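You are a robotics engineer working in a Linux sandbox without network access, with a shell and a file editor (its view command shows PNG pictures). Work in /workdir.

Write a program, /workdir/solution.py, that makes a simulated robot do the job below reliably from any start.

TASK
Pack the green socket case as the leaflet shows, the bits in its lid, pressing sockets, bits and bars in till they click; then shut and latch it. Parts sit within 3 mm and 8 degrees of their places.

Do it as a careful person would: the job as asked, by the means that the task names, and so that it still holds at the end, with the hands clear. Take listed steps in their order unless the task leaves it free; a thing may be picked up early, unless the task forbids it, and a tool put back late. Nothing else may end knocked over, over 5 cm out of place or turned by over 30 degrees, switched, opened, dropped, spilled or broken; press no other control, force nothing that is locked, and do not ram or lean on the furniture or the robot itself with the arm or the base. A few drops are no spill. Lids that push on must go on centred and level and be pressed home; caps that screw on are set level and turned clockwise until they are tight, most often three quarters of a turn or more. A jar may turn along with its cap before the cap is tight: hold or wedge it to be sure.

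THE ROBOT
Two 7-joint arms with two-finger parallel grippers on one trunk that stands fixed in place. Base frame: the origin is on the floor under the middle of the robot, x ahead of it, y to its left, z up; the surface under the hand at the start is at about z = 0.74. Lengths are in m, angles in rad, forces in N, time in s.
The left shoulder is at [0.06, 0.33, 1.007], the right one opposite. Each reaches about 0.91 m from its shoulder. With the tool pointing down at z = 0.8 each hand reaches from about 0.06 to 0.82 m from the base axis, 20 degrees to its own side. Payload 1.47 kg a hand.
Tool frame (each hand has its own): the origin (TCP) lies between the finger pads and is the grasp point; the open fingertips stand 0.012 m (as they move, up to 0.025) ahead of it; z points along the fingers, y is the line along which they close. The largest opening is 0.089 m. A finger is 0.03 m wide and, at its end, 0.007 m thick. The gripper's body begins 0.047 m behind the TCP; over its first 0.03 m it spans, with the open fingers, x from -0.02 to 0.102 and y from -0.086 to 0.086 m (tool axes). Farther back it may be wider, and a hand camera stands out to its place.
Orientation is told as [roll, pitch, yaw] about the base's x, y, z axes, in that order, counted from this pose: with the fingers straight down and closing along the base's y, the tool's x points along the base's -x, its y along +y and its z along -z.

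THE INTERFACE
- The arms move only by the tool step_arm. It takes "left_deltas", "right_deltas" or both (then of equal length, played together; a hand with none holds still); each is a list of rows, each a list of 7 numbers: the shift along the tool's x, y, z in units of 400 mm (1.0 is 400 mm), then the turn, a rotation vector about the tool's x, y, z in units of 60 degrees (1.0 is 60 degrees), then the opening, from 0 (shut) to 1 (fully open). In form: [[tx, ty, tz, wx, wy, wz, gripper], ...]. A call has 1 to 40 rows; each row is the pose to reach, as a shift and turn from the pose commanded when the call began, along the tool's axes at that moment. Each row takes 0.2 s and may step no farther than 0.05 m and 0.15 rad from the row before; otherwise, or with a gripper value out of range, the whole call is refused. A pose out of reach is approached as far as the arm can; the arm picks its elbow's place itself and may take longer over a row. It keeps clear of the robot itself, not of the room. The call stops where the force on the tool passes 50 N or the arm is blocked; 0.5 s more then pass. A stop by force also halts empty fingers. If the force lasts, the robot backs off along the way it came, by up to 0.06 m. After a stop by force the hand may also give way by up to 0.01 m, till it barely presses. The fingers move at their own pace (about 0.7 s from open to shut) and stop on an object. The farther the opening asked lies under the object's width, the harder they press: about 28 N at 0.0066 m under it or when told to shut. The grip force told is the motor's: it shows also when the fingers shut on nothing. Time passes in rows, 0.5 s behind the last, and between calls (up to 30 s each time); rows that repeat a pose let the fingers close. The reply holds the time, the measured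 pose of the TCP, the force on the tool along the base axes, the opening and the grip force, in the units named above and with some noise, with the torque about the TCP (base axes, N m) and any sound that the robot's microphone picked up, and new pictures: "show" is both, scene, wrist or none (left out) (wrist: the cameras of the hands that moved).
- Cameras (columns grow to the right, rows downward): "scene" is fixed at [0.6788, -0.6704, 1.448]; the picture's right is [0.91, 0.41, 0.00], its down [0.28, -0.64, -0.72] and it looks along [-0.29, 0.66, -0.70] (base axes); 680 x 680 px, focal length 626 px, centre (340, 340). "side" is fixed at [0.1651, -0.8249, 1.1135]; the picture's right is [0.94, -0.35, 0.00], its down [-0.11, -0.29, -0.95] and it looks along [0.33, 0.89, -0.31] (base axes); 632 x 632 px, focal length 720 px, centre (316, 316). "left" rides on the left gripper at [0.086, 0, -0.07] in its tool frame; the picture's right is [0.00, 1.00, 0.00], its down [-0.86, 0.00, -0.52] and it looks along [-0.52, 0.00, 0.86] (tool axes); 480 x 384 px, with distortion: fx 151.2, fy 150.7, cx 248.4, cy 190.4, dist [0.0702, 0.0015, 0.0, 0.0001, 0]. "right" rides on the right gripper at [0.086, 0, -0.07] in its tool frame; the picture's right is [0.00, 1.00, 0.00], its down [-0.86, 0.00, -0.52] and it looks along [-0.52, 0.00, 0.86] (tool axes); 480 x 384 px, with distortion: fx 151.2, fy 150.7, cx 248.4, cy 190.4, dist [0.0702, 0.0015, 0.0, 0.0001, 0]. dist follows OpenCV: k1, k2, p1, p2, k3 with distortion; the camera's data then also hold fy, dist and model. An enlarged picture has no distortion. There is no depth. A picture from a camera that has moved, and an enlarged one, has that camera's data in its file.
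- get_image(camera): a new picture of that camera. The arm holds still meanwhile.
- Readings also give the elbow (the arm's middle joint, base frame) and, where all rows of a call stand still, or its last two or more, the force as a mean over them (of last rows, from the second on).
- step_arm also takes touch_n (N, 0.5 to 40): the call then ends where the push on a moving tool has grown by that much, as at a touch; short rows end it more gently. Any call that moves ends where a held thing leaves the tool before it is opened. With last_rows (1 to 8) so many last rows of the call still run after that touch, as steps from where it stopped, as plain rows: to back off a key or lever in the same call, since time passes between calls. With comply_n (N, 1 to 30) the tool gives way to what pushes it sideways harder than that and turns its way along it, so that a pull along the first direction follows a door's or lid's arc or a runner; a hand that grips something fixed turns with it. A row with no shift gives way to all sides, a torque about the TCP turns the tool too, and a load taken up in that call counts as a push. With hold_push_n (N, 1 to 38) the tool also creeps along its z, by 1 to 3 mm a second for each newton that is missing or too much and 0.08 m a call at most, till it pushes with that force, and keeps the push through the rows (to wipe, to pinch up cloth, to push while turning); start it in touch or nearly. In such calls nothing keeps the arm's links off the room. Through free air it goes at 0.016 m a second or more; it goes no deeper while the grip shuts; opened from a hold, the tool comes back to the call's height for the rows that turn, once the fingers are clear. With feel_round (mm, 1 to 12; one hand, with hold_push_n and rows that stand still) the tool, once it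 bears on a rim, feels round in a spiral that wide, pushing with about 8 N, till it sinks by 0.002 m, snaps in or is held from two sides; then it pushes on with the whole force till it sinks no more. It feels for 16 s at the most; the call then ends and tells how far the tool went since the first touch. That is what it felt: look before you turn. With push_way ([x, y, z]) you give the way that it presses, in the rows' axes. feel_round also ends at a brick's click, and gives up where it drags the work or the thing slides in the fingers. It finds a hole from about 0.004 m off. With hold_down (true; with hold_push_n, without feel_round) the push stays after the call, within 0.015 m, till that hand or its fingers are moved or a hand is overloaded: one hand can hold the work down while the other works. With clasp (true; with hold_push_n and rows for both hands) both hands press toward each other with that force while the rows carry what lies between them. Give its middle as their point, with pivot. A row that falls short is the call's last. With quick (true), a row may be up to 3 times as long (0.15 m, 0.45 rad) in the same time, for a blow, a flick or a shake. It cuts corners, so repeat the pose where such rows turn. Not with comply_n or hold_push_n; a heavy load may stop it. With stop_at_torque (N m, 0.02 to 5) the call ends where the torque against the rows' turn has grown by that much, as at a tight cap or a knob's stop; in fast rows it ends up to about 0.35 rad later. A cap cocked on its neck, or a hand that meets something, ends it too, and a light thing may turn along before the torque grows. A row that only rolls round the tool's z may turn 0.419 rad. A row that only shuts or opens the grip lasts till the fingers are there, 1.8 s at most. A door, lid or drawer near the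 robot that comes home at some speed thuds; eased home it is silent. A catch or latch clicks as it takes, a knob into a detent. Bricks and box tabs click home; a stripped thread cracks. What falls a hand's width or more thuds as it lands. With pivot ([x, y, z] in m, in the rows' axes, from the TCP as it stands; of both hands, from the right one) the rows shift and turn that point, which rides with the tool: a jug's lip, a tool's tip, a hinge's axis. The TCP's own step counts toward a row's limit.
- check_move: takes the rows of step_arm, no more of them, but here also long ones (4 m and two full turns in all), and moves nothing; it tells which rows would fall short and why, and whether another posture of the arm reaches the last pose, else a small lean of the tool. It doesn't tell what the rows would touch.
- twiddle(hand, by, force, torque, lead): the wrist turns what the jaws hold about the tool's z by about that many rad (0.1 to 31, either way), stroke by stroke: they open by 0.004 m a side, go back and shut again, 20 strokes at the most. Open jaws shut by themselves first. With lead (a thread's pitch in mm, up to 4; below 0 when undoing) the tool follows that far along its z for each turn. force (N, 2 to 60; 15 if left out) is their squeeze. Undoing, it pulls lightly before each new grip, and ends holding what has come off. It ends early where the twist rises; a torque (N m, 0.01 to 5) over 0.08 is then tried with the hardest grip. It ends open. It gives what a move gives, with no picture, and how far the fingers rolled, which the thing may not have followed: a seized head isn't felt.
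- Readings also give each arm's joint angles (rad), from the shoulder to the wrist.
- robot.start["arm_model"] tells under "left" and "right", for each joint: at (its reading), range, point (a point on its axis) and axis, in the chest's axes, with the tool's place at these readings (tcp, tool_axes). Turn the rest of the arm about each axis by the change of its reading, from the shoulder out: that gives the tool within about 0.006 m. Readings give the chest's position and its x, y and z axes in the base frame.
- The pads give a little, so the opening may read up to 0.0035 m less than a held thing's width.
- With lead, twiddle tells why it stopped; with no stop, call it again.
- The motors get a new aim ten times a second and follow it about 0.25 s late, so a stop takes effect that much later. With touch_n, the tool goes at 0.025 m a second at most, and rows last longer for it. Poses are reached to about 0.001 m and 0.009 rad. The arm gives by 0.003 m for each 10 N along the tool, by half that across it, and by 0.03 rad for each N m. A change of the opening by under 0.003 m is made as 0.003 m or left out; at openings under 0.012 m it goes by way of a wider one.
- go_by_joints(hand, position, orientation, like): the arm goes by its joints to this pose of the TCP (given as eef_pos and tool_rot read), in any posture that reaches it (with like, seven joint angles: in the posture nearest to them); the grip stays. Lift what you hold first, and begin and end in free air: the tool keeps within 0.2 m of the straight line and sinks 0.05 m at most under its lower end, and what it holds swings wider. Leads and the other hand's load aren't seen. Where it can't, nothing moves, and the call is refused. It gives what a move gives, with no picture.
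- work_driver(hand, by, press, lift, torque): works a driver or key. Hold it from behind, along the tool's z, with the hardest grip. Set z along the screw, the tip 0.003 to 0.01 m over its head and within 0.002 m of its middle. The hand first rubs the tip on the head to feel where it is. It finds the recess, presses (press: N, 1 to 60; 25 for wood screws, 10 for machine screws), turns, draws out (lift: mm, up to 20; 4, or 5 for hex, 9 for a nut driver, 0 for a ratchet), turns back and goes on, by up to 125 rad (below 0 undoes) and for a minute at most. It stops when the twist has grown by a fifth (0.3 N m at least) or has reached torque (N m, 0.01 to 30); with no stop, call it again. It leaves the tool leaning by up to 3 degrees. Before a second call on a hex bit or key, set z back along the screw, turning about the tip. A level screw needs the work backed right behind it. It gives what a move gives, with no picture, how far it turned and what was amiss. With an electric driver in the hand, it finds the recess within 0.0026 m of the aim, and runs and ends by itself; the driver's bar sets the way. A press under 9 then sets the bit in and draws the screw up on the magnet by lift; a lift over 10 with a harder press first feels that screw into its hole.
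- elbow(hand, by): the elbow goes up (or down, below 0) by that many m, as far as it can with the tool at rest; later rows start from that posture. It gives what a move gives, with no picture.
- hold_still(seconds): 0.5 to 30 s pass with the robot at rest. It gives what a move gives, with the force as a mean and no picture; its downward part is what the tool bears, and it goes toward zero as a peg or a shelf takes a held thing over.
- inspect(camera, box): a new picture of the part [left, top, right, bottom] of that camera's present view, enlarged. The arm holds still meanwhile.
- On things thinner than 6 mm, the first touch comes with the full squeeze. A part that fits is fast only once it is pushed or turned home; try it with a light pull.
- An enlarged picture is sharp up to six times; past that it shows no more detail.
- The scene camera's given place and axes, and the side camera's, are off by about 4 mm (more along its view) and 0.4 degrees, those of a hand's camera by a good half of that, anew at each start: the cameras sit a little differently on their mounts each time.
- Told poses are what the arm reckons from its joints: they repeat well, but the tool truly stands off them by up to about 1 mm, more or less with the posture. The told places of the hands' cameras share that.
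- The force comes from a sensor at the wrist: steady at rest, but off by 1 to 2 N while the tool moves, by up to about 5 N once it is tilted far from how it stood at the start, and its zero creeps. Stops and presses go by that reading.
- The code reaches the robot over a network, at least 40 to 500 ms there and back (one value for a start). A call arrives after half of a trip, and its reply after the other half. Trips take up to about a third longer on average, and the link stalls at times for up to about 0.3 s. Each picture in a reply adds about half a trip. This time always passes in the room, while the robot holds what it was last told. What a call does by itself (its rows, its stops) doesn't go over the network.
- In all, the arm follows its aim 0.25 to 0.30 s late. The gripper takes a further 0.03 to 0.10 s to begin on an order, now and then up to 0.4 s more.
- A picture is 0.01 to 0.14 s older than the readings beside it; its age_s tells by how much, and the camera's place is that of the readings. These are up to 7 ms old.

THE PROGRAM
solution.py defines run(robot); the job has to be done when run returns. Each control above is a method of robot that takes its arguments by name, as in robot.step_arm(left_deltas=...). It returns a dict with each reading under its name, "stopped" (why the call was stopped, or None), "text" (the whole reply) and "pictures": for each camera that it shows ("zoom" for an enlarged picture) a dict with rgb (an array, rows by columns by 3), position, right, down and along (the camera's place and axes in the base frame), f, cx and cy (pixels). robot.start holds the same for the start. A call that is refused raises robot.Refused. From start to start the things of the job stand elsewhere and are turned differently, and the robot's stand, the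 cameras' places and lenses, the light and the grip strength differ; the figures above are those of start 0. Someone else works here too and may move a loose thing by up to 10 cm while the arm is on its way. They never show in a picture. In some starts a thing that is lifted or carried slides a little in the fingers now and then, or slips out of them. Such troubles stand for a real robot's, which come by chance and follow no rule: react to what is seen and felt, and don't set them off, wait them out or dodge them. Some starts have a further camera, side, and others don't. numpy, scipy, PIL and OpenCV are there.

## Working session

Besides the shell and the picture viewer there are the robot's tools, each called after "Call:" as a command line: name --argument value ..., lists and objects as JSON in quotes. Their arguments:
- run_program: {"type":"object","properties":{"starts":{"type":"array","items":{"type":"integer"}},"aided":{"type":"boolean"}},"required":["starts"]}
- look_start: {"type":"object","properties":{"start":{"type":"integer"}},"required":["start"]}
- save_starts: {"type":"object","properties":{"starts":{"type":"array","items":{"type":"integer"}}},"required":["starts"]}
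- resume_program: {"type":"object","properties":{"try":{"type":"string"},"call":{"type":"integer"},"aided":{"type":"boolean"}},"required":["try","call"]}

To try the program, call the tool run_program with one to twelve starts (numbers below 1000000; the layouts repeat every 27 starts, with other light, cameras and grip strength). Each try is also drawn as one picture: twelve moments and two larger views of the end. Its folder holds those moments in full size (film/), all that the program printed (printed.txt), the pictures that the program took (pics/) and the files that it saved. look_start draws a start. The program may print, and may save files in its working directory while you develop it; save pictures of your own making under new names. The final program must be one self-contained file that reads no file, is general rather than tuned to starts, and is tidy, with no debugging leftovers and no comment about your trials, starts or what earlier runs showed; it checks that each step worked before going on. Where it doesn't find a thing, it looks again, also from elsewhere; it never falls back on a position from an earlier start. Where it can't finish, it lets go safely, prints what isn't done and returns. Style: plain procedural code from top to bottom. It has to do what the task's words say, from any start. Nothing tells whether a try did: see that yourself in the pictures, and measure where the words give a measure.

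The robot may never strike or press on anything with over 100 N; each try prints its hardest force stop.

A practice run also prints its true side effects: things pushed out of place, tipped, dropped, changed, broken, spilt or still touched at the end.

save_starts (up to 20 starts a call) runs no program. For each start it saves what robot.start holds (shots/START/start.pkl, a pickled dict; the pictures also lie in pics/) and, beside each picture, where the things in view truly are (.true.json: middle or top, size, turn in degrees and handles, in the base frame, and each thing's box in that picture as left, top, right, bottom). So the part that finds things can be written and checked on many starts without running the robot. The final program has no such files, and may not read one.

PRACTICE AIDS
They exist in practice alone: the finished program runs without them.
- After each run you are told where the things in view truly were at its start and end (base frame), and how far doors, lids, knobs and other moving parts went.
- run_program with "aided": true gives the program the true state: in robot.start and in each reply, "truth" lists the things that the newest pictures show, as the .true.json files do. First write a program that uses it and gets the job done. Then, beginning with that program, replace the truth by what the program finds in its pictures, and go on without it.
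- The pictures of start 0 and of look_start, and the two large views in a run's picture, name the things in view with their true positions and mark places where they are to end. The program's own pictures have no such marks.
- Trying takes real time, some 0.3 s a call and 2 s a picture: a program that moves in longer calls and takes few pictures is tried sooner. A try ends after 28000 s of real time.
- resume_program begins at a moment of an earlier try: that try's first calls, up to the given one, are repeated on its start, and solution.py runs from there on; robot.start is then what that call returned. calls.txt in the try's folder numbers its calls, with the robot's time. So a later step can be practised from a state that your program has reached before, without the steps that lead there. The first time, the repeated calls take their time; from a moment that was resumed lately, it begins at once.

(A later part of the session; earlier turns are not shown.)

View /workdir/tmp/s1.png

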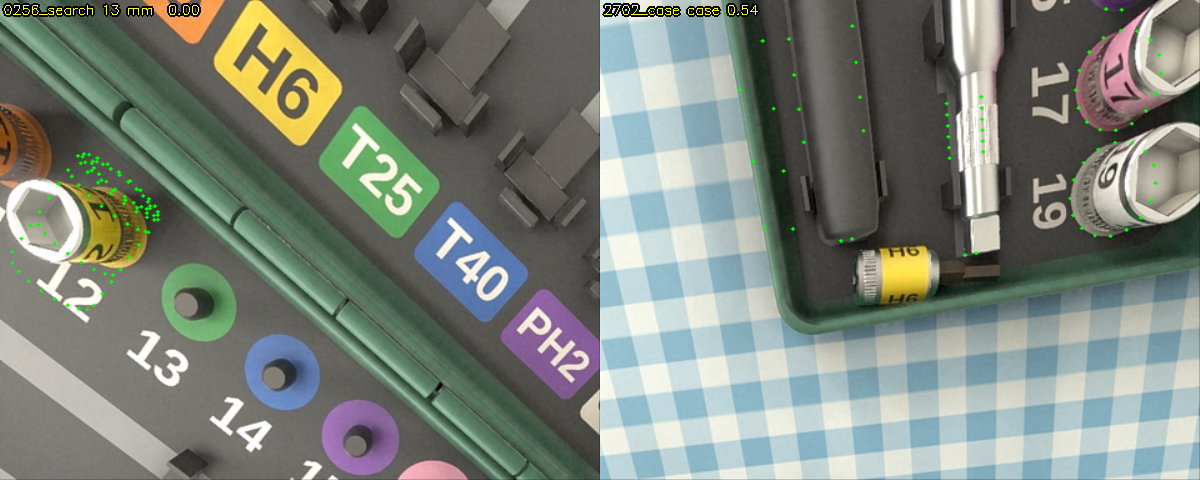

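```bash
cd /workdir && ls && wc -l src/*.py && diff -rq src src_034; ls runs | tail -25; ls runs/034_start288 | head -50
```

```text
build.py
dev
exp
log.txt
pics
runs
shots
solution.py
src
src_030
src_032
src_033
src_034
start0
tmp
    92 src/10_geometry.py
   131 src/20_arm.py
   136 src/30_pictures.py
   120 src/35_fit.py
   206 src/40_things.py
   284 src/45_finding.py
   251 src/50_clear.py
   234 src/55_looking.py
   182 src/60_planning.py
   191 src/70_handling.py
   190 src/75_seating.py
   216 src/80_closing.py
   108 src/90_main.py
  2341 total
032_start234
032_start235
032_start236
032_start237
032_start238
033_start245
033_start246
033_start252
033_start255
033_start256
033_start257
033_start258
033_start261
033_start267
033_start268
034_start275
034_start276
034_start277
034_start282
034_start283
034_start285
034_start287
034_start288
034_start291
034_start294
calls.txt
d0043_survey.pkl
d0047_sight.pkl
d0053_held.pkl
d0061_sight.pkl
d0067_case.pkl
d0068_held.pkl
d0070_case.pkl
d0071_held.pkl
d0080_case.pkl
d0081_held.pkl
d0089_sight.pkl
d0095_held.pkl
d0105_sight.pkl
d0111_case.pkl
d0112_held.pkl
d0114_case.pkl
d0115_held.pkl
d0124_case.pkl
d0125_held.pkl
d0127_lean.pkl
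d0146_sight.pkl
d0152_held.pkl
d0160_sight.pkl
d0166_case.pkl
d0167_held.pkl
d0170_case.pkl
d0171_held.pkl
d0180_case.pkl
d0181_held.pkl
d0183_lean.pkl
d0188_lean.pkl
d0203_sight.pkl
d0251_survey.pkl
d0256_search.pkl
d0260_search.pkl
d0264_search.pkl
d0268_search.pkl
d0274_search.pkl
d0278_search.pkl
d0284_search.pkl
d0290_search.pkl
d0296_search.pkl
d0300_search.pkl
d0306_search.pkl
d0312_search.pkl
d0318_search.pkl
d0322_search.pkl
d0328_search.pkl
d0334_search.pkl
```

```bash
cd /workdir && cat src/60_planning.py src/70_handling.py
```

```text
# ---------------------------------------------------------------- choosing grips and stops on the way

def skew(a, b):
    """The angle between the axes of two poses of a part."""
    return np.arccos(np.clip(a[:3, 0] @ b[:3, 0], -1, 1))


def carried(tool, part_pose, goal):
    """The tool's pose after the least turn and the shift that bring the part from its pose to the goal."""
    axis = unit(np.cross(part_pose[:3, 0], goal[:3, 0]))
    return shift(*goal[:3, 3]) @ turn(*axis * skew(part_pose, goal)) @ shift(*-part_pose[:3, 3]) @ tool


def turns_needed(part, pose):
    """How often the part has to be tipped by a quarter turn till it stands or lies as in its seat."""
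    return round(abs(part["seat"][2, 0] - np.sign(pose[2, 0]) * is_upright(pose)))


def grip_styles(part, pose):
    """Ways to take the part: yaws, roll and lean, where on the part (along, up) and on the pad (x, behind the tip),
    the width between the pads, and a cost, which is 0 for the grip that can seat it. In mm and degrees."""
    kind, width, length, both_ways = part["kind"], part["width"] / MM, part["length"] / MM, (0, 180)
    if is_upright(pose):
        thin_end_up = {"bit": [(-7, width), (11, 7)], "bar": [(8, 12)]} if pose[2, 0] > 0 else {}
        return [(range(0, 360, 15), 0, lean, 0, up, x, back - (kind == "bar"), across, cost)
                for up, across in thin_end_up.get(kind, [(length / 2 - 9, width)]) for lean, x, back, cost in
                [(0, 0, 1, 0.1 * turns_needed(part, pose)), (25, -4, 3, 0.5), (-25, 4, 3, 0.5),
                 (55, 6.5, 3.5, 1), (-35, -8.5, 3.5, 1)]]
    if kind == "ratchet":
        return [(both_ways, roll, lean, along, -4, x, 4 if roll else 6.5, 13, cost) for roll, lean, along, x, cost in
                [(0, 0, -10, 0, 0), (0, 0, -30, 0, 1), (0, 25, -14, -8, 1), (0, -25, -14, 8, 1),
                 (12, 0, -10, 0, 1.2), (-12, 0, -10, 0, 1.2)]]
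    if kind == "bar":
        width, places = 12, (-6, -25, 15) if length > 100 else (5,)
    else:
        places = (1.5, -9, -20, -28) if kind == "bit" else (0, 6, -6, 12, -12, 20, -20)
    styles = [(both_ways, roll, 0, along, 0, 0, 3.5 if roll else 5 - (kind == "bar"), width,
               0 if kind != "socket" and along == places[0] and not roll else 0.1 + abs(along) / 30 + abs(roll) / 12)
              for along in places for roll in (0, 11, -11)]
    places = {"socket": (0, 6, -6), "bit": (-10, -17), "bar": places}[kind]
    styles += [(both_ways, roll, lean, along, 0, x, 3.5 - (kind == "bar") - bool(roll), width, 0.3 + abs(roll) / 8)
               for along in places for roll in (0, 11, -11)
               for lean, x in [(20, -7), (-20, 7), (35, -7), (-35, 6.5), (55, -8.5)]]
    if length < 80:
        styles += [((90, 270), 0, lean, 0, 0, x, back, length, 1.5) for lean, x, back in
                   [(0, 0, 5), (0, 10, 5), (0, -10, 5), (25, -10, 4), (-25, 10, 4), (45, -10, 4)]]
    if kind == "socket":
        styles += [((90, 270), 0, 0, 0, 0, x, 5, length, 2) for x in (15, -15)]
    if kind == "bit":
        styles += [((yaw,), 0, 0, 12, 0, x, 3, 7, 1.5) for yaw, x in [(0, 11), (180, -11)]]
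    if is_aloft(part, pose):
        styles += [(yaws, roll, lean, along, up, x, back, width, cost + up / 4)
                   for yaws, roll, lean, along, _, x, back, width, cost in styles
                   for up in ((3, 6) if kind == "socket" and yaws != both_ways else (back - 2,)) if up > 1]
    return styles


def usable_grips(job, part, pose, least_room):
    """The grips on the part at that pose for which there is room and reach, the easiest first."""
    axis = UP if is_upright(pose) else pose[:3, 0]
    level = shift(*pose[:3, 3]) @ (np.eye(4) if axis is UP else turn(z=heading(axis)) @ turn(y=-np.arcsin(axis[2])))
    grips = []
    for yaws, roll, lean, along, up, x, back, width, cost in grip_styles(part, pose):
        pad = turn(y=lean * DEG) @ shift(-x * MM, 0, back * MM - tip_reach(width * MM))
        grips += [{"tool": level @ tool_pose((along * MM, 0, up * MM), yaw * DEG, (roll * DEG, 0)) @ pad,
                   "width": width * MM, "seats": cost == 0, "tips": abs(lean) > 30 and not roll, "cost": cost}
                  for yaw in yaws]
    tools, widths = np.array([grip["tool"] for grip in grips]), np.array([grip["width"] for grip in grips])
    blocks, margins, room = obstacles(job, part), (6 * MM, 2.5 * MM), np.zeros((2, len(grips)))
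    for width, (i, margin) in itertools.product(set(widths), enumerate(margins)):
        alike = widths == width
        room[i, alike] = np.minimum(clearance(blocks, tools[alike], gripper_balls(width + 2 * margin)), margin)
    failures = [sum(gap(tool, failed)[0] < 0.006 and gap(tool, failed)[1] < 0.3 for failed in part["failed grips"])
                for tool in tools]
    askew = np.abs(tools[:, :3, 1] @ pose[:3, 0]) * is_upright(pose)
    usable = []
    for hand in HANDS:
        costs = strain(room.max(0), reach(job, hand, tools), least_room) + 1.5 * np.square(failures) + 10 * askew
        usable += [{**grip, "hand": hand, "opening": grip["width"] + 2 * margins[rooms.argmax()], "room": rooms.max(),
                    "cost": grip["cost"] + cost} for grip, rooms, cost in zip(grips, room.T, costs) if cost < 12]
    return sorted(usable, key=lambda grip: grip["cost"])


def seating_tools(job, part, tool, pose):
    """The tool poses with which a part, taken at that pose, may go into its seat."""
    seat, yaw = job["case"] @ part["seat"], heading(job["case"][:, 0])
    if part["kind"] == "socket":
        turns = [turn(z=yaw + way * 90 * DEG - yaw_and_lean(tool)[0]) for way in (1, -1)]
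    else:
        turns = [turn(z=heading(seat[:, 0]) - heading(pose[:, 0]))]
    return [carried(change @ tool, change @ pose, seat) for change in turns]


def free_spots(job, part, pose):
    """Places on the cloth where the part can be put down, the handiest first."""
    low, high = job["room"]["cloth"]
    points = GRID[::8, ::8].reshape(-1, 3) + 0.01 * UP
    points = points[np.all((points > low + (0.05, 0.03, -1)) & (points < high - (0.03, 0.03, -1)), axis=1)]
    room = distance_to(obstacles(job, part), points)
    way = norm(points - pose[:3, 3]) + 1.5 * norm(points - (job["case"] @ part["seat"])[:3, 3])
    chosen = []
    for i in np.argsort(way - 6 * np.minimum(room, 0.07)):
        if room[i] > 0.03 and all(norm(points[i] - point) > 0.055 for point in chosen):
            chosen.append(points[i])
    return chosen[:16]


def ways_to_put_down(job, part, pose, grips, least_room):
    """Grips together with a pose of the tool that puts the part down elsewhere, the easiest first."""
    blocks, places, ways = obstacles(job, part), free_spots(job, part, pose), []
    for hand, tip in itertools.product(HANDS, (0, 90, -90) if turns_needed(part, pose) else (0,)):
        fitting = 0
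        for grip in grips:
            if grip["hand"] != hand or (tip and not grip["tips"]) or fitting == 2 or not places:
                continue
            tipping = turn(*grip["tool"][:3, 1] * tip * DEG)
            tool, tipped = tipping @ grip["tool"], tipping @ pose
            rest = turn(z=heading(tipped[:, 0])) @ part["rest"]
            if is_upright(tipped):
                rest = shift(z=part["length"] / 2) @ turn(y=-np.sign(tipped[2, 0]) * 90 * DEG)
            tool, balls = carried(tool, tipped, rest), gripper_balls(grip["opening"])
            topples = rest[2, 0] < -0.7 and part["kind"] != "socket"
            no_gain = tip and turns_needed(part, rest) >= turns_needed(part, pose)
            if topples or no_gain or clearance([], shift(z=TABLE)[None] @ tool, balls)[0] < 0.003:
                continue
            fitting += 1
            moves = np.array([shift(*place[:2], TABLE) @ turn(z=yaw * DEG)
                              for place in places for yaw in range(0, 360, 30)])
            room = np.minimum(clearance(blocks, moves @ tool, balls),
                              clearance(blocks, shift(z=0.008) @ moves @ rest, part_balls(part, np.eye(4))) - 0.008)
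            costs = strain(room, reach(job, hand, moves @ tool), max(least_room, 0.002))
            costs += 0.06 * (np.arange(len(moves)) // 12) + 0.15 * norm(rotation_vector(moves))
            ways += [{**grip, "goal": move @ tool, "rest": move @ rest, "cost": grip["cost"] + cost}
                     for move, cost in zip(moves, costs) if cost < 12]
    return sorted(ways, key=lambda way: way["cost"])


def best_way(job, part, pose, stops, least_room):
    """The first move of the easiest way to seat the part with that many stops on the table, or None."""
    grips = usable_grips(job, part, pose, least_room) if stops >= turns_needed(part, pose) else []
    if stops == 0:
        ways = []
        for hand in HANDS:
            direct = [{**grip, "goal": goal, "rest": None} for grip in grips if grip["seats"] and grip["hand"] == hand
                      for goal in seating_tools(job, part, grip["tool"], pose)]
            if direct:
                goals = np.array([way["goal"] for way in direct])
                costs = strain(wall_room(job, goals) / 4, reach(job, hand, goals), 0.0025)
                ways += [{**way, "cost": way["cost"] + cost + 0.15 * gap(way["tool"], way["goal"])[1]}
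                         for way, cost in zip(direct, costs) if cost < 12]
        return min(ways, key=lambda way: way["cost"], default=None)
    best, tried = None, []
    for way in ways_to_put_down(job, part, pose, grips, least_room):
        if len(tried) > 40 or (best and way["cost"] + 3 * stops + 0.6 > best["cost"]):
            break
        rest = way["rest"]
        if turns_needed(part, rest) >= stops:
            continue
        if all(gap(rest, before)[0] > 0.01 or skew(rest, before) > 1.2 for before in tried):
            tried.append(rest)
            onward = best_way(job, part, rest, stops - 1, least_room)
            if onward and (not best or way["cost"] + onward["cost"] + 3 < best["cost"]):
                best = {**way, "cost": way["cost"] + onward["cost"] + 3}
            tried += [rest] * (0 if stops == 1 else 8 if not onward else 20)
    return best


def next_move(job, part):
    """The grip, the hand and the goal of the part's next move."""
    for least_room in (0.7 * MM, -2.5 * MM):
        best = None
        for stops in range(4):
            if best and best["cost"] < 3 * stops + 0.8:
                break
            way = best_way(job, part, part["pose"], stops, least_room)
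            if way and (not best or way["cost"] < best["cost"]):
                best = way
        if best:
            return best
    raise Setback(f"there is no way to take the {part['name']}")


# ---------------------------------------------------------------- taking parts up and putting them down

def rise(job, hand, opening=None):
    glide(job, hand, raised(job[hand]["aim"]), opening, 0.015)


def ease_off(job, hand):
    """Take the push off without moving the tool."""
    arm = job[hand]
    play(job, hand, line(arm["aim"], moved_to(arm["aim"], arm["pose"][:3, 3]), 0.02))


def release(job, hand, margin):
    """Open the fingers by the margin on each side, and further while they still pinch something."""
    arm = job[hand]
    for _ in range(3):
        play(job, hand, [arm["aim"]], arm["width"] + 2 * margin)
        if arm["squeeze"] < 8:
            break
    arm["part"] = None


def slide_clear(job, hand):
    """Draw the held part out from under the latch flap, if it lies there."""
    arm = job[hand]
    ways = np.array([shift(*way) @ arm["aim"] for far in (0, 0.008, 0.016, 0.024, 0.032) for way in ring(0, far, 8)])
    free = clearance(case_blocks(job["case"])[:2], shift(z=0.004) @ ways, part_balls(arm["part"], arm["hold"])) > -0.003
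    free[1:] &= clearance(obstacles(job, arm["part"]), ways[1:], gripper_balls(arm["width"])) > 0
    if free.argmax() > 0:
        feel(job, hand, shift(z=0.001) @ ways[free.argmax()], 6)


def holds_fast(job, hand):
    """Whether the gripped part stays in the case under a light pull."""
    arm = job[hand]
    ease_off(job, hand)
    start, extra_weight = arm["aim"], 2 if arm["part"]["kind"] == "ratchet" else 0
    feel(job, hand, shift(z=0.006) @ start, 5 + extra_weight)
    is_fast = arm["idle force"][2] - arm["force"][2] > 2.3 + extra_weight
    log("pull", arm["idle force"][2] - arm["force"][2])  #dev
    if is_fast:
        glide(job, hand, start, pace=0.002)
    return is_fast


def squared(hold):
    """A part's pose in the tool once the pads have centred it and laid it along or across themselves."""
    x, y, z = hold[:3, 0]
    goal = shift(hold[0, 3], 0, hold[2, 3])
    goal[:3, 0] = unit(np.array((0, y, 0) if abs(y) > 0.8 else (x, 0, z)))
    return carried(hold, hold, goal)


def take(job, part, way):
    """Grip the part and lift it. Returns False if it lies otherwise than the way supposed, or holds fast."""
    hand = way["hand"]
    arm, supposed = job[hand], part["pose"]
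    park(job, other(hand))
    part["failed grips"].append(way["tool"])
    travel(job, hand, way["tool"], way["opening"])
    sight_part(job, hand, part)
    tool = carried(way["tool"], supposed, part["pose"])
    room = clearance(obstacles(job, part), tool[None], gripper_balls(way["opening"]))[0]
    cramped = room < min(way["room"], MM) - MM
    if cramped or gap(supposed, part["pose"])[0] > 0.005 or skew(supposed, part["pose"]) > 10 * DEG:
        part["failed grips"].pop()
        return False
    settle(job, hand, shift(z=0.016 if is_upright(supposed) and not way["tips"] else 0.03) @ tool)
    arm["idle force"] = arm["force"]
    if feel(job, hand, tool, 5) and arm["pose"][2, 3] > tool[2, 3] + 0.002:
        job["stale"] = True
        raise Setback(f"the fingers met something over the {part['name']}")
    play(job, hand, [arm["aim"]], 0)
    if abs(arm["width"] - way["width"]) > min(0.005, way["width"] / 2):
        if arm["width"] < 0.003:
            forget_place(part)
        play(job, hand, [arm["aim"]], way["opening"])
        raise Setback(f"the fingers did not close on the {part['name']}")
    arm["part"], arm["hold"] = part, squared(inverse(moved_to(tool, arm["pose"][:3, 3])) @ part["pose"])
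    pose, seat, part["pose"] = part["pose"], job["case"] @ part["seat"], None
    if is_aloft(part, pose) and holds_fast(job, hand):
        release(job, hand, 0.002)
        part["seated"] = part["kind"] != "ratchet" and gap(pose, seat)[0] < 0.005 and skew(pose, seat) < 12 * DEG
        part["pose"] = seat if part["seated"] else pose
    else:
        part["failed grips"].pop()
        slide_clear(job, hand)
    rise(job, hand)
    return arm["part"] is not None


def ways_to_drag(job, part):
    """Poses of shut fingertips on top of the part, and shifts that bring it to where it can be gripped."""
    pose, blocks, ways = part["pose"], obstacles(job, part), []
    axis = pose[:3, 0]
    top = colour_spot(part, pose) + part["width"] / 2 * UP
    if is_upright(pose):
        top = pose[:3, 3] + part["length"] / 2 * axis * np.sign(axis[2])
    tools = np.array([tool_pose(top + tip_reach(0) * UP, heading(axis) + yaw * DEG) @ shift(x)
                      for yaw in range(0, 360, 45) for x in (0, 0.01, -0.01)])
    slacks = {hand: reach(job, hand, tools) for hand in HANDS}
    start = min(clearance(blocks, shift(z=0.002)[None], part_balls(part, pose))[0], 0)
    for direction in ring(0, 1, 16) @ job["case"][:3, :3].T:
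        room = np.ones(len(tools))
        for far in range(0, 49, 4):
            move = shift(*far * MM * direction)
            room = np.minimum(room, clearance(blocks, move @ tools, gripper_balls(0)))
            if room.max() < 0 or clearance(blocks, shift(z=0.002)[None] @ move, part_balls(part, pose)) < start - 0.002:
                break
            grips = usable_grips(job, part, move @ pose, 1.2 * MM) if far > 4 else []
            for hand in HANDS if grips else ():
                costs = strain(room, slacks[hand], 0) + grips[0]["cost"] + far / 20 - abs(direction @ axis)
                ways += [{"hand": hand, "tool": tool, "move": move, "cost": cost + 50 * norm((tool[:3, 3] - top)[:2])}
                         for tool, cost in zip(tools, costs) if cost < np.inf]
            if grips and grips[0]["cost"] < 2:
                break
    return sorted(ways, key=lambda way: way["cost"])


def drag_free(job, part):
    """Drag a part that the fingers cannot get round to a place where they can."""
    examine(job, hand_by(job, part["pose"]), part)
    ways = [] if usable_grips(job, part, part["pose"], 0.7 * MM) else ways_to_drag(job, part)
    if ways:
        hand, tool, move = (ways[0][key] for key in ("hand", "tool", "move"))
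        log("--- drag", part["name"], hand, fmt(move[:2, 3]), "cost %.1f" % ways[0]["cost"])  #dev
        park(job, other(hand))
        travel(job, hand, tool, 0)
        settle(job, hand, shift(z=0.02) @ tool)
        feel(job, hand, shift(z=-0.008) @ tool, 3)
        glide(job, hand, shift(z=-0.0025) @ job[hand]["aim"])
        feel(job, hand, move @ job[hand]["aim"], 8)
        dragged = shift(*(job[hand]["pose"] - tool)[:2, 3])
        part["pose"], part["failed grips"] = dragged @ part["pose"], []
        rise(job, hand)


def put_down(job, hand, way):
    """Set the held part on the table."""
    arm = job[hand]
    part = arm["part"]
    travel(job, hand, way["goal"])
    sight_held(job, hand)
    tool = carried(way["goal"], way["goal"] @ arm["hold"], way["rest"])
    glide(job, hand, shift(z=0.03) @ tool, pace=0.015)
    for _ in range(3):
        touched = feel(job, hand, shift(z=-0.012) @ tool, 3.5)
        log("put down at", fmt(arm["pose"][2, 3] - tool[2, 3]))  #dev
        if arm["pose"][2, 3] < tool[2, 3] + 0.003:
            break
    if not touched or arm["pose"][2, 3] > tool[2, 3] + 0.006:
        job["stale"] = True
        raise Setback("there is no bare table where the part was to be put down")
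    release(job, hand, (way["opening"] - way["width"]) / 2)
    part["pose"] = way["rest"]
    rise(job, hand)


def free_hand(job, hand):
    """After a setback: lift the hand, and put down what it still holds, at another spot each time that fails."""
    arm = job[hand]
    tried = [arm["aim"][:2, 3]]
    for _ in range(8):
        try:
            play(job, hand, line(arm["aim"], raised(arm["aim"]), 0.015))
            if not arm["part"]:
                return
            grip = {"hand": hand, "tool": arm["aim"], "width": arm["width"], "opening": arm["width"] + 0.01,
                    "tips": False, "cost": 0}
            ways = [way for way in ways_to_put_down(job, arm["part"], arm["aim"] @ arm["hold"], [grip], 0)
                    if norm(way["rest"][:2, 3] - tried).min() > 0.04]
            if ways and len(tried) < 4:
                tried.append(ways[0]["rest"][:2, 3])
                put_down(job, hand, ways[0])
            else:
                feel(job, hand, shift(z=-0.09) @ arm["aim"], 3)
                release(job, hand, 0.005)
        except (Setback, job["robot"].Refused) as setback:
            print(f"Setback in freeing the {hand} hand: {setback}")


def back_away(job, hand):
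    """Open the fingers, draw them back and lift the hand."""
    arm = job[hand]
    if not arm["parked"]:
        ease_off(job, hand)
        play(job, hand, [arm["aim"]], max(arm["opening"], 0.022))
        play(job, hand, line(arm["aim"], arm["aim"] @ shift(z=-0.035), 0.005))
        play(job, hand, line(arm["aim"], raised(arm["aim"], TABLE + 0.13), 0.015))
```

```bash
cd /workdir && cat src/90_main.py src/50_clear.py
```

```text
# ---------------------------------------------------------------- the job

def begin(robot):
    start = robot.start
    chest = shift(*start["chest position"])
    chest[:3, :3] = np.transpose(start["chest axes"])
    job = {"robot": robot, "parts": leaflet_parts(), "surveys": 0, "stale": True, "clicked": False,
           "shut": False, "latched": False}
    for hand in HANDS:
        job[hand] = {"chest": chest, "part": None, "parked": False, "mount_error": np.zeros(3), "mount errors": [],
                     "model": {key: np.array(value, float) for key, value in start["arm_model"][hand].items()}}
    note_readings(job, start)
    for hand in HANDS:
        arm, lens = job[hand], start["pictures"][hand]
        arm.update(aim=arm["pose"], opening=min(arm["width"], FULL_OPENING), lens=lens, cast=colour_cast(lens),
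                   mount=inverse(arm["pose"]) @ camera_pose(lens))
    return job


def pack(job, part):
    """Bring one part into its seat, looking again after each setback."""
    setbacks, part["not at"], part["failed grips"] = 0, [], []
    for _ in range(24):
        if part["seated"] or setbacks == 7:
            break
        checkpoint(job)  #dev
        try:
            if job["stale"] or part["pose"] is None:
                survey(job)
                if part["pose"] is None or part["score"] < 0.55:
                    search_case(job, part)
            if part["pose"] is None:
                raise Setback(f"the {part['name']} is not in view")
            make_room(job, part)
            way = next_move(job, part)
            log("--- move", part["name"], way["hand"], fmt(yaw_and_lean(way["tool"])[1], 1 / DEG, 0), "cost %.1f" % way["cost"], "seat" if way["rest"] is None else fmt(way["rest"][:3, 3]))  #dev
            if take(job, part, way):
                if way["rest"] is None:
                    seat_part(job, way["hand"], way["goal"])
                else:
                    put_down(job, way["hand"], way)
        except (Setback, job["robot"].Refused) as setback:
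            print(f"Setback with the {part['name']}: {setback}")
            log("!!!!!", setback)  #dev
            setbacks += 1
            for hand in HANDS:
                free_hand(job, hand)


def check_packing(job):
    """Look whether the ratchet, which no clip holds, still lies in its seat."""
    ratchet = next(part for part in job["parts"] if part["kind"] == "ratchet")
    hand = hand_by(job, job["case"])
    fly(job, hand, camera_over(job[hand], apply(job["case"], (0.01, 0, 0)), 0.15, heading(job["case"][:, 0])), 0.08)
    [lies_in_seat(job, hand, part) for part in job["parts"]]  #dev
    if not lies_in_seat(job, hand, ratchet):
        ratchet["seated"], ratchet["pose"] = False, None
        pack(job, ratchet)
    if not ratchet["seated"]:
        raise Setback("the ratchet has left its seat")


def close_case(job):
    """Shut and latch the case, looking again after each setback."""
    for _ in range(7):
        if job["latched"]:
            break
        checkpoint(job)  #dev
        try:
            if job["stale"]:
                survey(job)
            if job["shut"]:
                sight_shut_case(job, other(latch_stance(job)[0]))
            else:
                check_packing(job)
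                draw_case(job, lid_in_reach)
                shut_lid(job)
            checkpoint(job)  #dev
            latch(job)
        except (Setback, job["robot"].Refused) as setback:
            print(f"Setback with the lid: {setback}")
            log("!!!!!", setback)  #dev
            job["stale"] = True
            for hand in HANDS:
                back_away(job, hand)


def run(robot):
    robot = Counting(robot)  #dev
    job = begin(robot)
    for part in job["parts"] * 3:
        pack(job, part)
    if all(part["seated"] for part in job["parts"]):
        close_case(job)
    for hand in HANDS:
        try:
            park(job, hand)
        except (Setback, robot.Refused) as setback:
            print(f"The {hand} hand is lifted but not parked: {setback}")
    left_out = [part["name"] for part in job["parts"] if not part["seated"]]
    if left_out:
        print("Not done: the case is still open, and these are not packed:", ", ".join(left_out))
    elif not job["latched"]:
        print("Not done: the case is packed but not", "latched." if job["shut"] else "shut.")
    else:
        print("The case is packed, shut and latched.")


# ---------------------------------------------------------------- keeping clear

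TRAVEL_HEIGHT = TABLE + 0.095


def gripper_balls(opening):
    """The gripper as balls: x, y, z and radius in the tool's frame."""
    tip, half = tip_reach(opening) / MM, opening / MM / 2
    outline = [(x, tip) for x in range(-12, 13, 6)] + [(x, tip - back) for x in (-16, 16) for back in (3, 11, 20, 30)]
    balls = [(x, half + y, z, 0) for x, z in outline for y in (0, 6.2)]
    balls += [(x, half + 13, tip - back, 0) for x in (-8, 0, 8) for back in (9, 19, 30)]
    balls += [(0, half + 18, tip - 48, 15), (0, 36 + 0.72 * half, -45, 20), (4, 25, -75, 32), (88, 10, -80, 15),
              (100, 10, -84, 15)]
    balls += [(x, -y, z, radius) for x, y, z, radius in balls]
    balls += [(0, 0, -125, 50), (-40, 0, -100, 22), (55, 0, -105, 18), (0, 0, -185, 50), (0, 0, -250, 65)]
    return np.array(balls) * MM


def part_balls(part, hold):
    radius = part["width"] / 2
    end = part["length"] / 2 - 0.7 * radius
    axis = np.linspace((-end, 0, 0), (end, 0, 0), int(end / 0.006) + 2)
    return np.hstack([apply(hold, axis), np.full((len(axis), 1), radius)])


def laden_balls(arm):
    """The gripper and what it holds as balls."""
    balls = gripper_balls(arm["opening"])
    return np.vstack([balls, part_balls(arm["part"], arm["hold"])]) if arm["part"] else balls


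def block(pose, low, high, is_round=False):
    """A box, or a cylinder along x, between two corners in mm."""
    low, high = np.multiply(low, MM), np.multiply(high, MM)
    return inverse(pose @ shift(*(low + high) / 2)), (high - low) / 2, is_round


def room_blocks(job):
    room = job["room"]
    blocks = [block(shift(room["wall"], 0, TABLE), (0, -2000, 0), (300, 2000, 2000))]
    if room["leaflet"]:
        foot = shift(*room["leaflet"], TABLE)
        blocks.append(block(foot @ turn(y=15 * DEG), (-3, -600, -50), (200, 8, 380)))
    return blocks + [block(shift(*shoulder(job[hand])[:2], TABLE), (-70, -70, 0), (70, 70, 200)) for hand in HANDS]


def case_blocks(case):
    """The latch flap, the walls and floors, the pegs, and the clips for bars, ratchet and bits."""
    boxes = [((232, -23, 0), (263, 23, 36)), ((232, -95, 0), (239, 95, 27)), ((-79, -23, 0), (-75, 23, 16)),
             ((-75, -136, 0), (-69, 136, 27)), ((69, -136, 0), (87, 136, 29)), ((225, -136, 0), (232, 136, 27)),
             ((-75, 130, 0), (232, 136, 27)), ((-75, -136, 0), (232, -130, 27)), ((-75, -136, 0), (232, 136, 4)),
             ((-66, 61, 0), (-28, 99, 14)), ((-61, -97.5, 0), (-33, -87.5, 19))]
    boxes += [((42.5, y - 4.5, 0), (51.5, y + 4.5, 14)) for y in PEGS]
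    boxes += [((-14, y - 5, 0), (8, y + 5, 19)) for y in (112.5, -9, -55, -100.5)]
    boxes += [((127, y - 12, 0), (139, y + 12, 20)) for y in BIT_CLIPS]
    return [block(case, low, high) for low, high in boxes]


def part_blocks(parts):
    halves = [np.array([part["length"], part["width"], part["width"]]) / MM / 2 for part in parts]
    return [block(part["pose"], -half, half, True) for part, half in zip(parts, halves) if part["pose"] is not None]


def obstacles(job, without=None):
    others = [part for part in job["parts"] if part is not without]
    return room_blocks(job) + case_blocks(job["case"]) + part_blocks(others)


def distance_to(blocks, points):
    nearest = np.full(points.shape[:-1], 1.0)
    for to_block, half, is_round in blocks:
        local = np.abs(apply(to_block, points))
        if is_round:
            local[..., 1], local[..., 2] = np.hypot(local[..., 1], local[..., 2]), 0
        outside = local - half
        nearest = np.minimum(nearest, norm(np.maximum(outside, 0)) + np.minimum(outside.max(-1), 0))
    return nearest


def clearance(blocks, poses, balls):
    """For each tool pose, the least room round the balls. The table's height is well known, so its room counts more."""
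    points = balls[:, :3] @ poses[:, :3, :3].transpose(0, 2, 1) + poses[:, None, :3, 3]
    over_table = 4 * (points[..., 2] - balls[:, 3] - TABLE)
    return np.minimum(distance_to(blocks, points) - balls[:, 3], over_table).min(1)


def wall_room(job, tools):
    """For tool poses over the case, the room between the hand and the wall or the leaflet."""
    return clearance(room_blocks(job), shift(z=0.01) @ tools, gripper_balls(0.03))


def raised(poses, height=TRAVEL_HEIGHT):
    poses = np.array(poses)
    poses[..., 2, 3] = np.maximum(poses[..., 2, 3], height)
    return poses


def reach(job, hand, poses):
    """The joints' slack at the poses and at travel height over them; less if the wrist nears the other shoulder."""
    joints, error, places = easy_postures(job[hand], np.concatenate([poses, raised(poses)]))
    apart = norm(places[:, 4:] - shoulder(job[other(hand)])).min(1)
    return np.minimum(slack(job[hand], joints, error), 6 * (apart - 0.225)).reshape(2, -1).min(0)


def strain(room, joint_slack, least_room):
    """The cost of poses with that much room and slack."""
    cost = 0.25 * np.maximum(6 - room / MM, 0) ** 1.5 + 25 * np.maximum(0.45 - joint_slack, 0) ** 2
    return np.where((room > least_room) & (joint_slack > 0.05), cost, np.inf)


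def first_easy(job, hand, options):
    """Of several groups of tool poses in free air, the first with room and reach to spare, or else the easiest."""
    blocks, balls = room_blocks(job), gripper_balls(job[hand]["opening"])
    return max(np.array(options),
               key=lambda tools: min(10 * clearance(blocks, tools, balls).min(), reach(job, hand, tools).min(), 0.2))


def route(job, hand, goal):
    """Rows from where the hand is to the goal, at travel height and clear of the wall and the leaflet."""
    arm = job[hand]
    start, end, balls = raised(arm["aim"]), raised(goal), laden_balls(arm)
    drawn_in = [shift(min(job["room"]["wall"] - 0.33 - pose[0, 3], 0)) @ pose for pose in (start, end)]
    roomy = [moved_to(pose, (0.42, 0.22 * side_of(hand), pose[2, 3] + 0.03)) for pose in (start, end)]
    options = []
    for (a, b), winding in itertools.product([(start, end), drawn_in, roomy], (0, 1, -1)):
        stages = [(arm["aim"], start, 0), (start, a, 0), (a, b, winding), (b, end, 0)]
        rows = [row for here, there, turns in stages if max(gap(here, there)) > 1e-4
                for row in line(here, there, 0.03, turns)] or [end]
        joints, error, _ = easy_postures(arm, np.array(rows))
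        wrist = np.abs(np.diff([arm["joints"][6], *joints[:, 6]])).max()
        merit = min(slack(arm, joints, error).min(), 10 * clearance(room_blocks(job), np.array(rows), balls).min())
        options.append((merit - (wrist > 3), rows))
        if options[-1][0] > 0.05:
            break
    return max(options, key=lambda option: option[0])[1]


def swing(job, hand, goal):
    """Take the hand over the goal by its joints, into an easy posture. Returns False if the way is not free."""
    arm = job[hand]
    height = TRAVEL_HEIGHT + 0.03
    goal = raised(goal, height)
    joints = easy_postures(arm, goal[None])[0][0]
    if gap(arm["aim"], goal)[0] < 0.15 and np.abs(joints - arm["joints"])[:6].max() < 0.5:
        return True
    if arm["aim"][2, 3] < height:
        play(job, hand, line(arm["aim"], raised(arm["aim"], height)))
    way = forward(arm, np.linspace(arm["joints"], joints, 16))[0]
    if "room" in job and clearance(room_blocks(job), way, laden_balls(arm)).min() < 0.015:
        return False
    angles = Rotation.from_matrix((goal @ DOWN)[:3, :3]).as_euler("xyz")
    try:
        reply = job["robot"].go_by_joints(hand=hand, position=goal[:3, 3].tolist(), orientation=angles.tolist(),
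                                          like=joints.tolist())
    except job["robot"].Refused:
        log("refused")  #dev
        return False
    note_readings(job, reply)
    listen(job, reply)
    arm["aim"] = arm["pose"] if reply["stopped"] else goal
    log_move(job, hand, reply, 0, {})  #dev
    return True


def untwist(job, hand):
    """If the arm has wound itself into an awkward posture, take it back into an easy one high over the table."""
    arm = job[hand]
    if np.abs(easy_postures(arm, arm["aim"][None])[0][0] - arm["joints"])[:6].max() > 1.2:
        log("--- untwist")  #dev
        roomy = tool_pose((0.4, 0.25 * side_of(hand), TABLE + 0.25), 2.3 * side_of(hand))
        play(job, hand, line(arm["aim"], raised(arm["aim"], TABLE + 0.18)))
        if not swing(job, hand, roomy):
            play(job, hand, line(arm["aim"], moved_to(arm["aim"], roomy[:3, 3])))
            swing(job, hand, roomy)


def follow(job, hand, poses, opening=None):
    stopped = play(job, hand, poses, opening)
    if stopped:
        raise Setback(f"the {hand} hand was stopped: {stopped}")


def glide(job, hand, goal, opening=None, pace=0.03):
    """A straight move through free air."""
    follow(job, hand, line(job[hand]["aim"], goal, pace), opening)


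def travel(job, hand, goal, opening=None):
    """Bring the hand, and what it holds, to travel height over the goal."""
    arm = job[hand]
    arm["parked"] = False
    if not arm["part"] and not swing(job, hand, goal):
        untwist(job, hand)
    stopped = play(job, hand, route(job, hand, goal), opening)
    if stopped == FELL_SHORT:
        untwist(job, hand)
        stopped = play(job, hand, route(job, hand, goal))
    if stopped:
        raise Setback(f"the {hand} hand was stopped: {stopped}")


def settle(job, hand, goal):
    """Go to the goal and take out what the arm stands off it."""
    arm = job[hand]
    glide(job, hand, goal, pace=0.015)
    for _ in range(3):
        if norm(arm["force"]) > 10:
            raise Setback(f"the {hand} hand has met something")
        if norm((goal - arm["pose"])[:2, 3]) < 0.7 * MM:
            break
        arm["aim"] = moved_to(goal, (0.6 * goal + 0.4 * arm["pose"])[:3, 3])
        glide(job, hand, goal)


def feel(job, hand, goal, force):
    """Go slowly toward the goal; tells whether something was touched."""
    return bool(play(job, hand, line(job[hand]["aim"], goal, 0.003), touch_n=force))


def side_of(hand):
    return 1 if hand == "left" else -1


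def other(hand):
    return HANDS[1 - HANDS.index(hand)]


def hand_by(job, pose):
    """The hand on the side where the pose lies, with the other one out of the way."""
    hand = "left" if pose[1, 3] > 0 else "right"
    park(job, other(hand))
    return hand


def park(job, hand):
    if not job[hand]["parked"]:
        goal = tool_pose((0.3, 0.5 * side_of(hand), TABLE + 0.29), 2.3 * side_of(hand))
        fly(job, hand, goal)
        job[hand]["parked"] = True


def fly(job, hand, goal, opening=None):
    """Bring the empty hand to a pose high over the table."""
    if "room" in job:
        travel(job, hand, goal, opening)
    else:
        swing(job, hand, goal)
        glide(job, hand, goal, opening)
    job[hand]["parked"] = False
```

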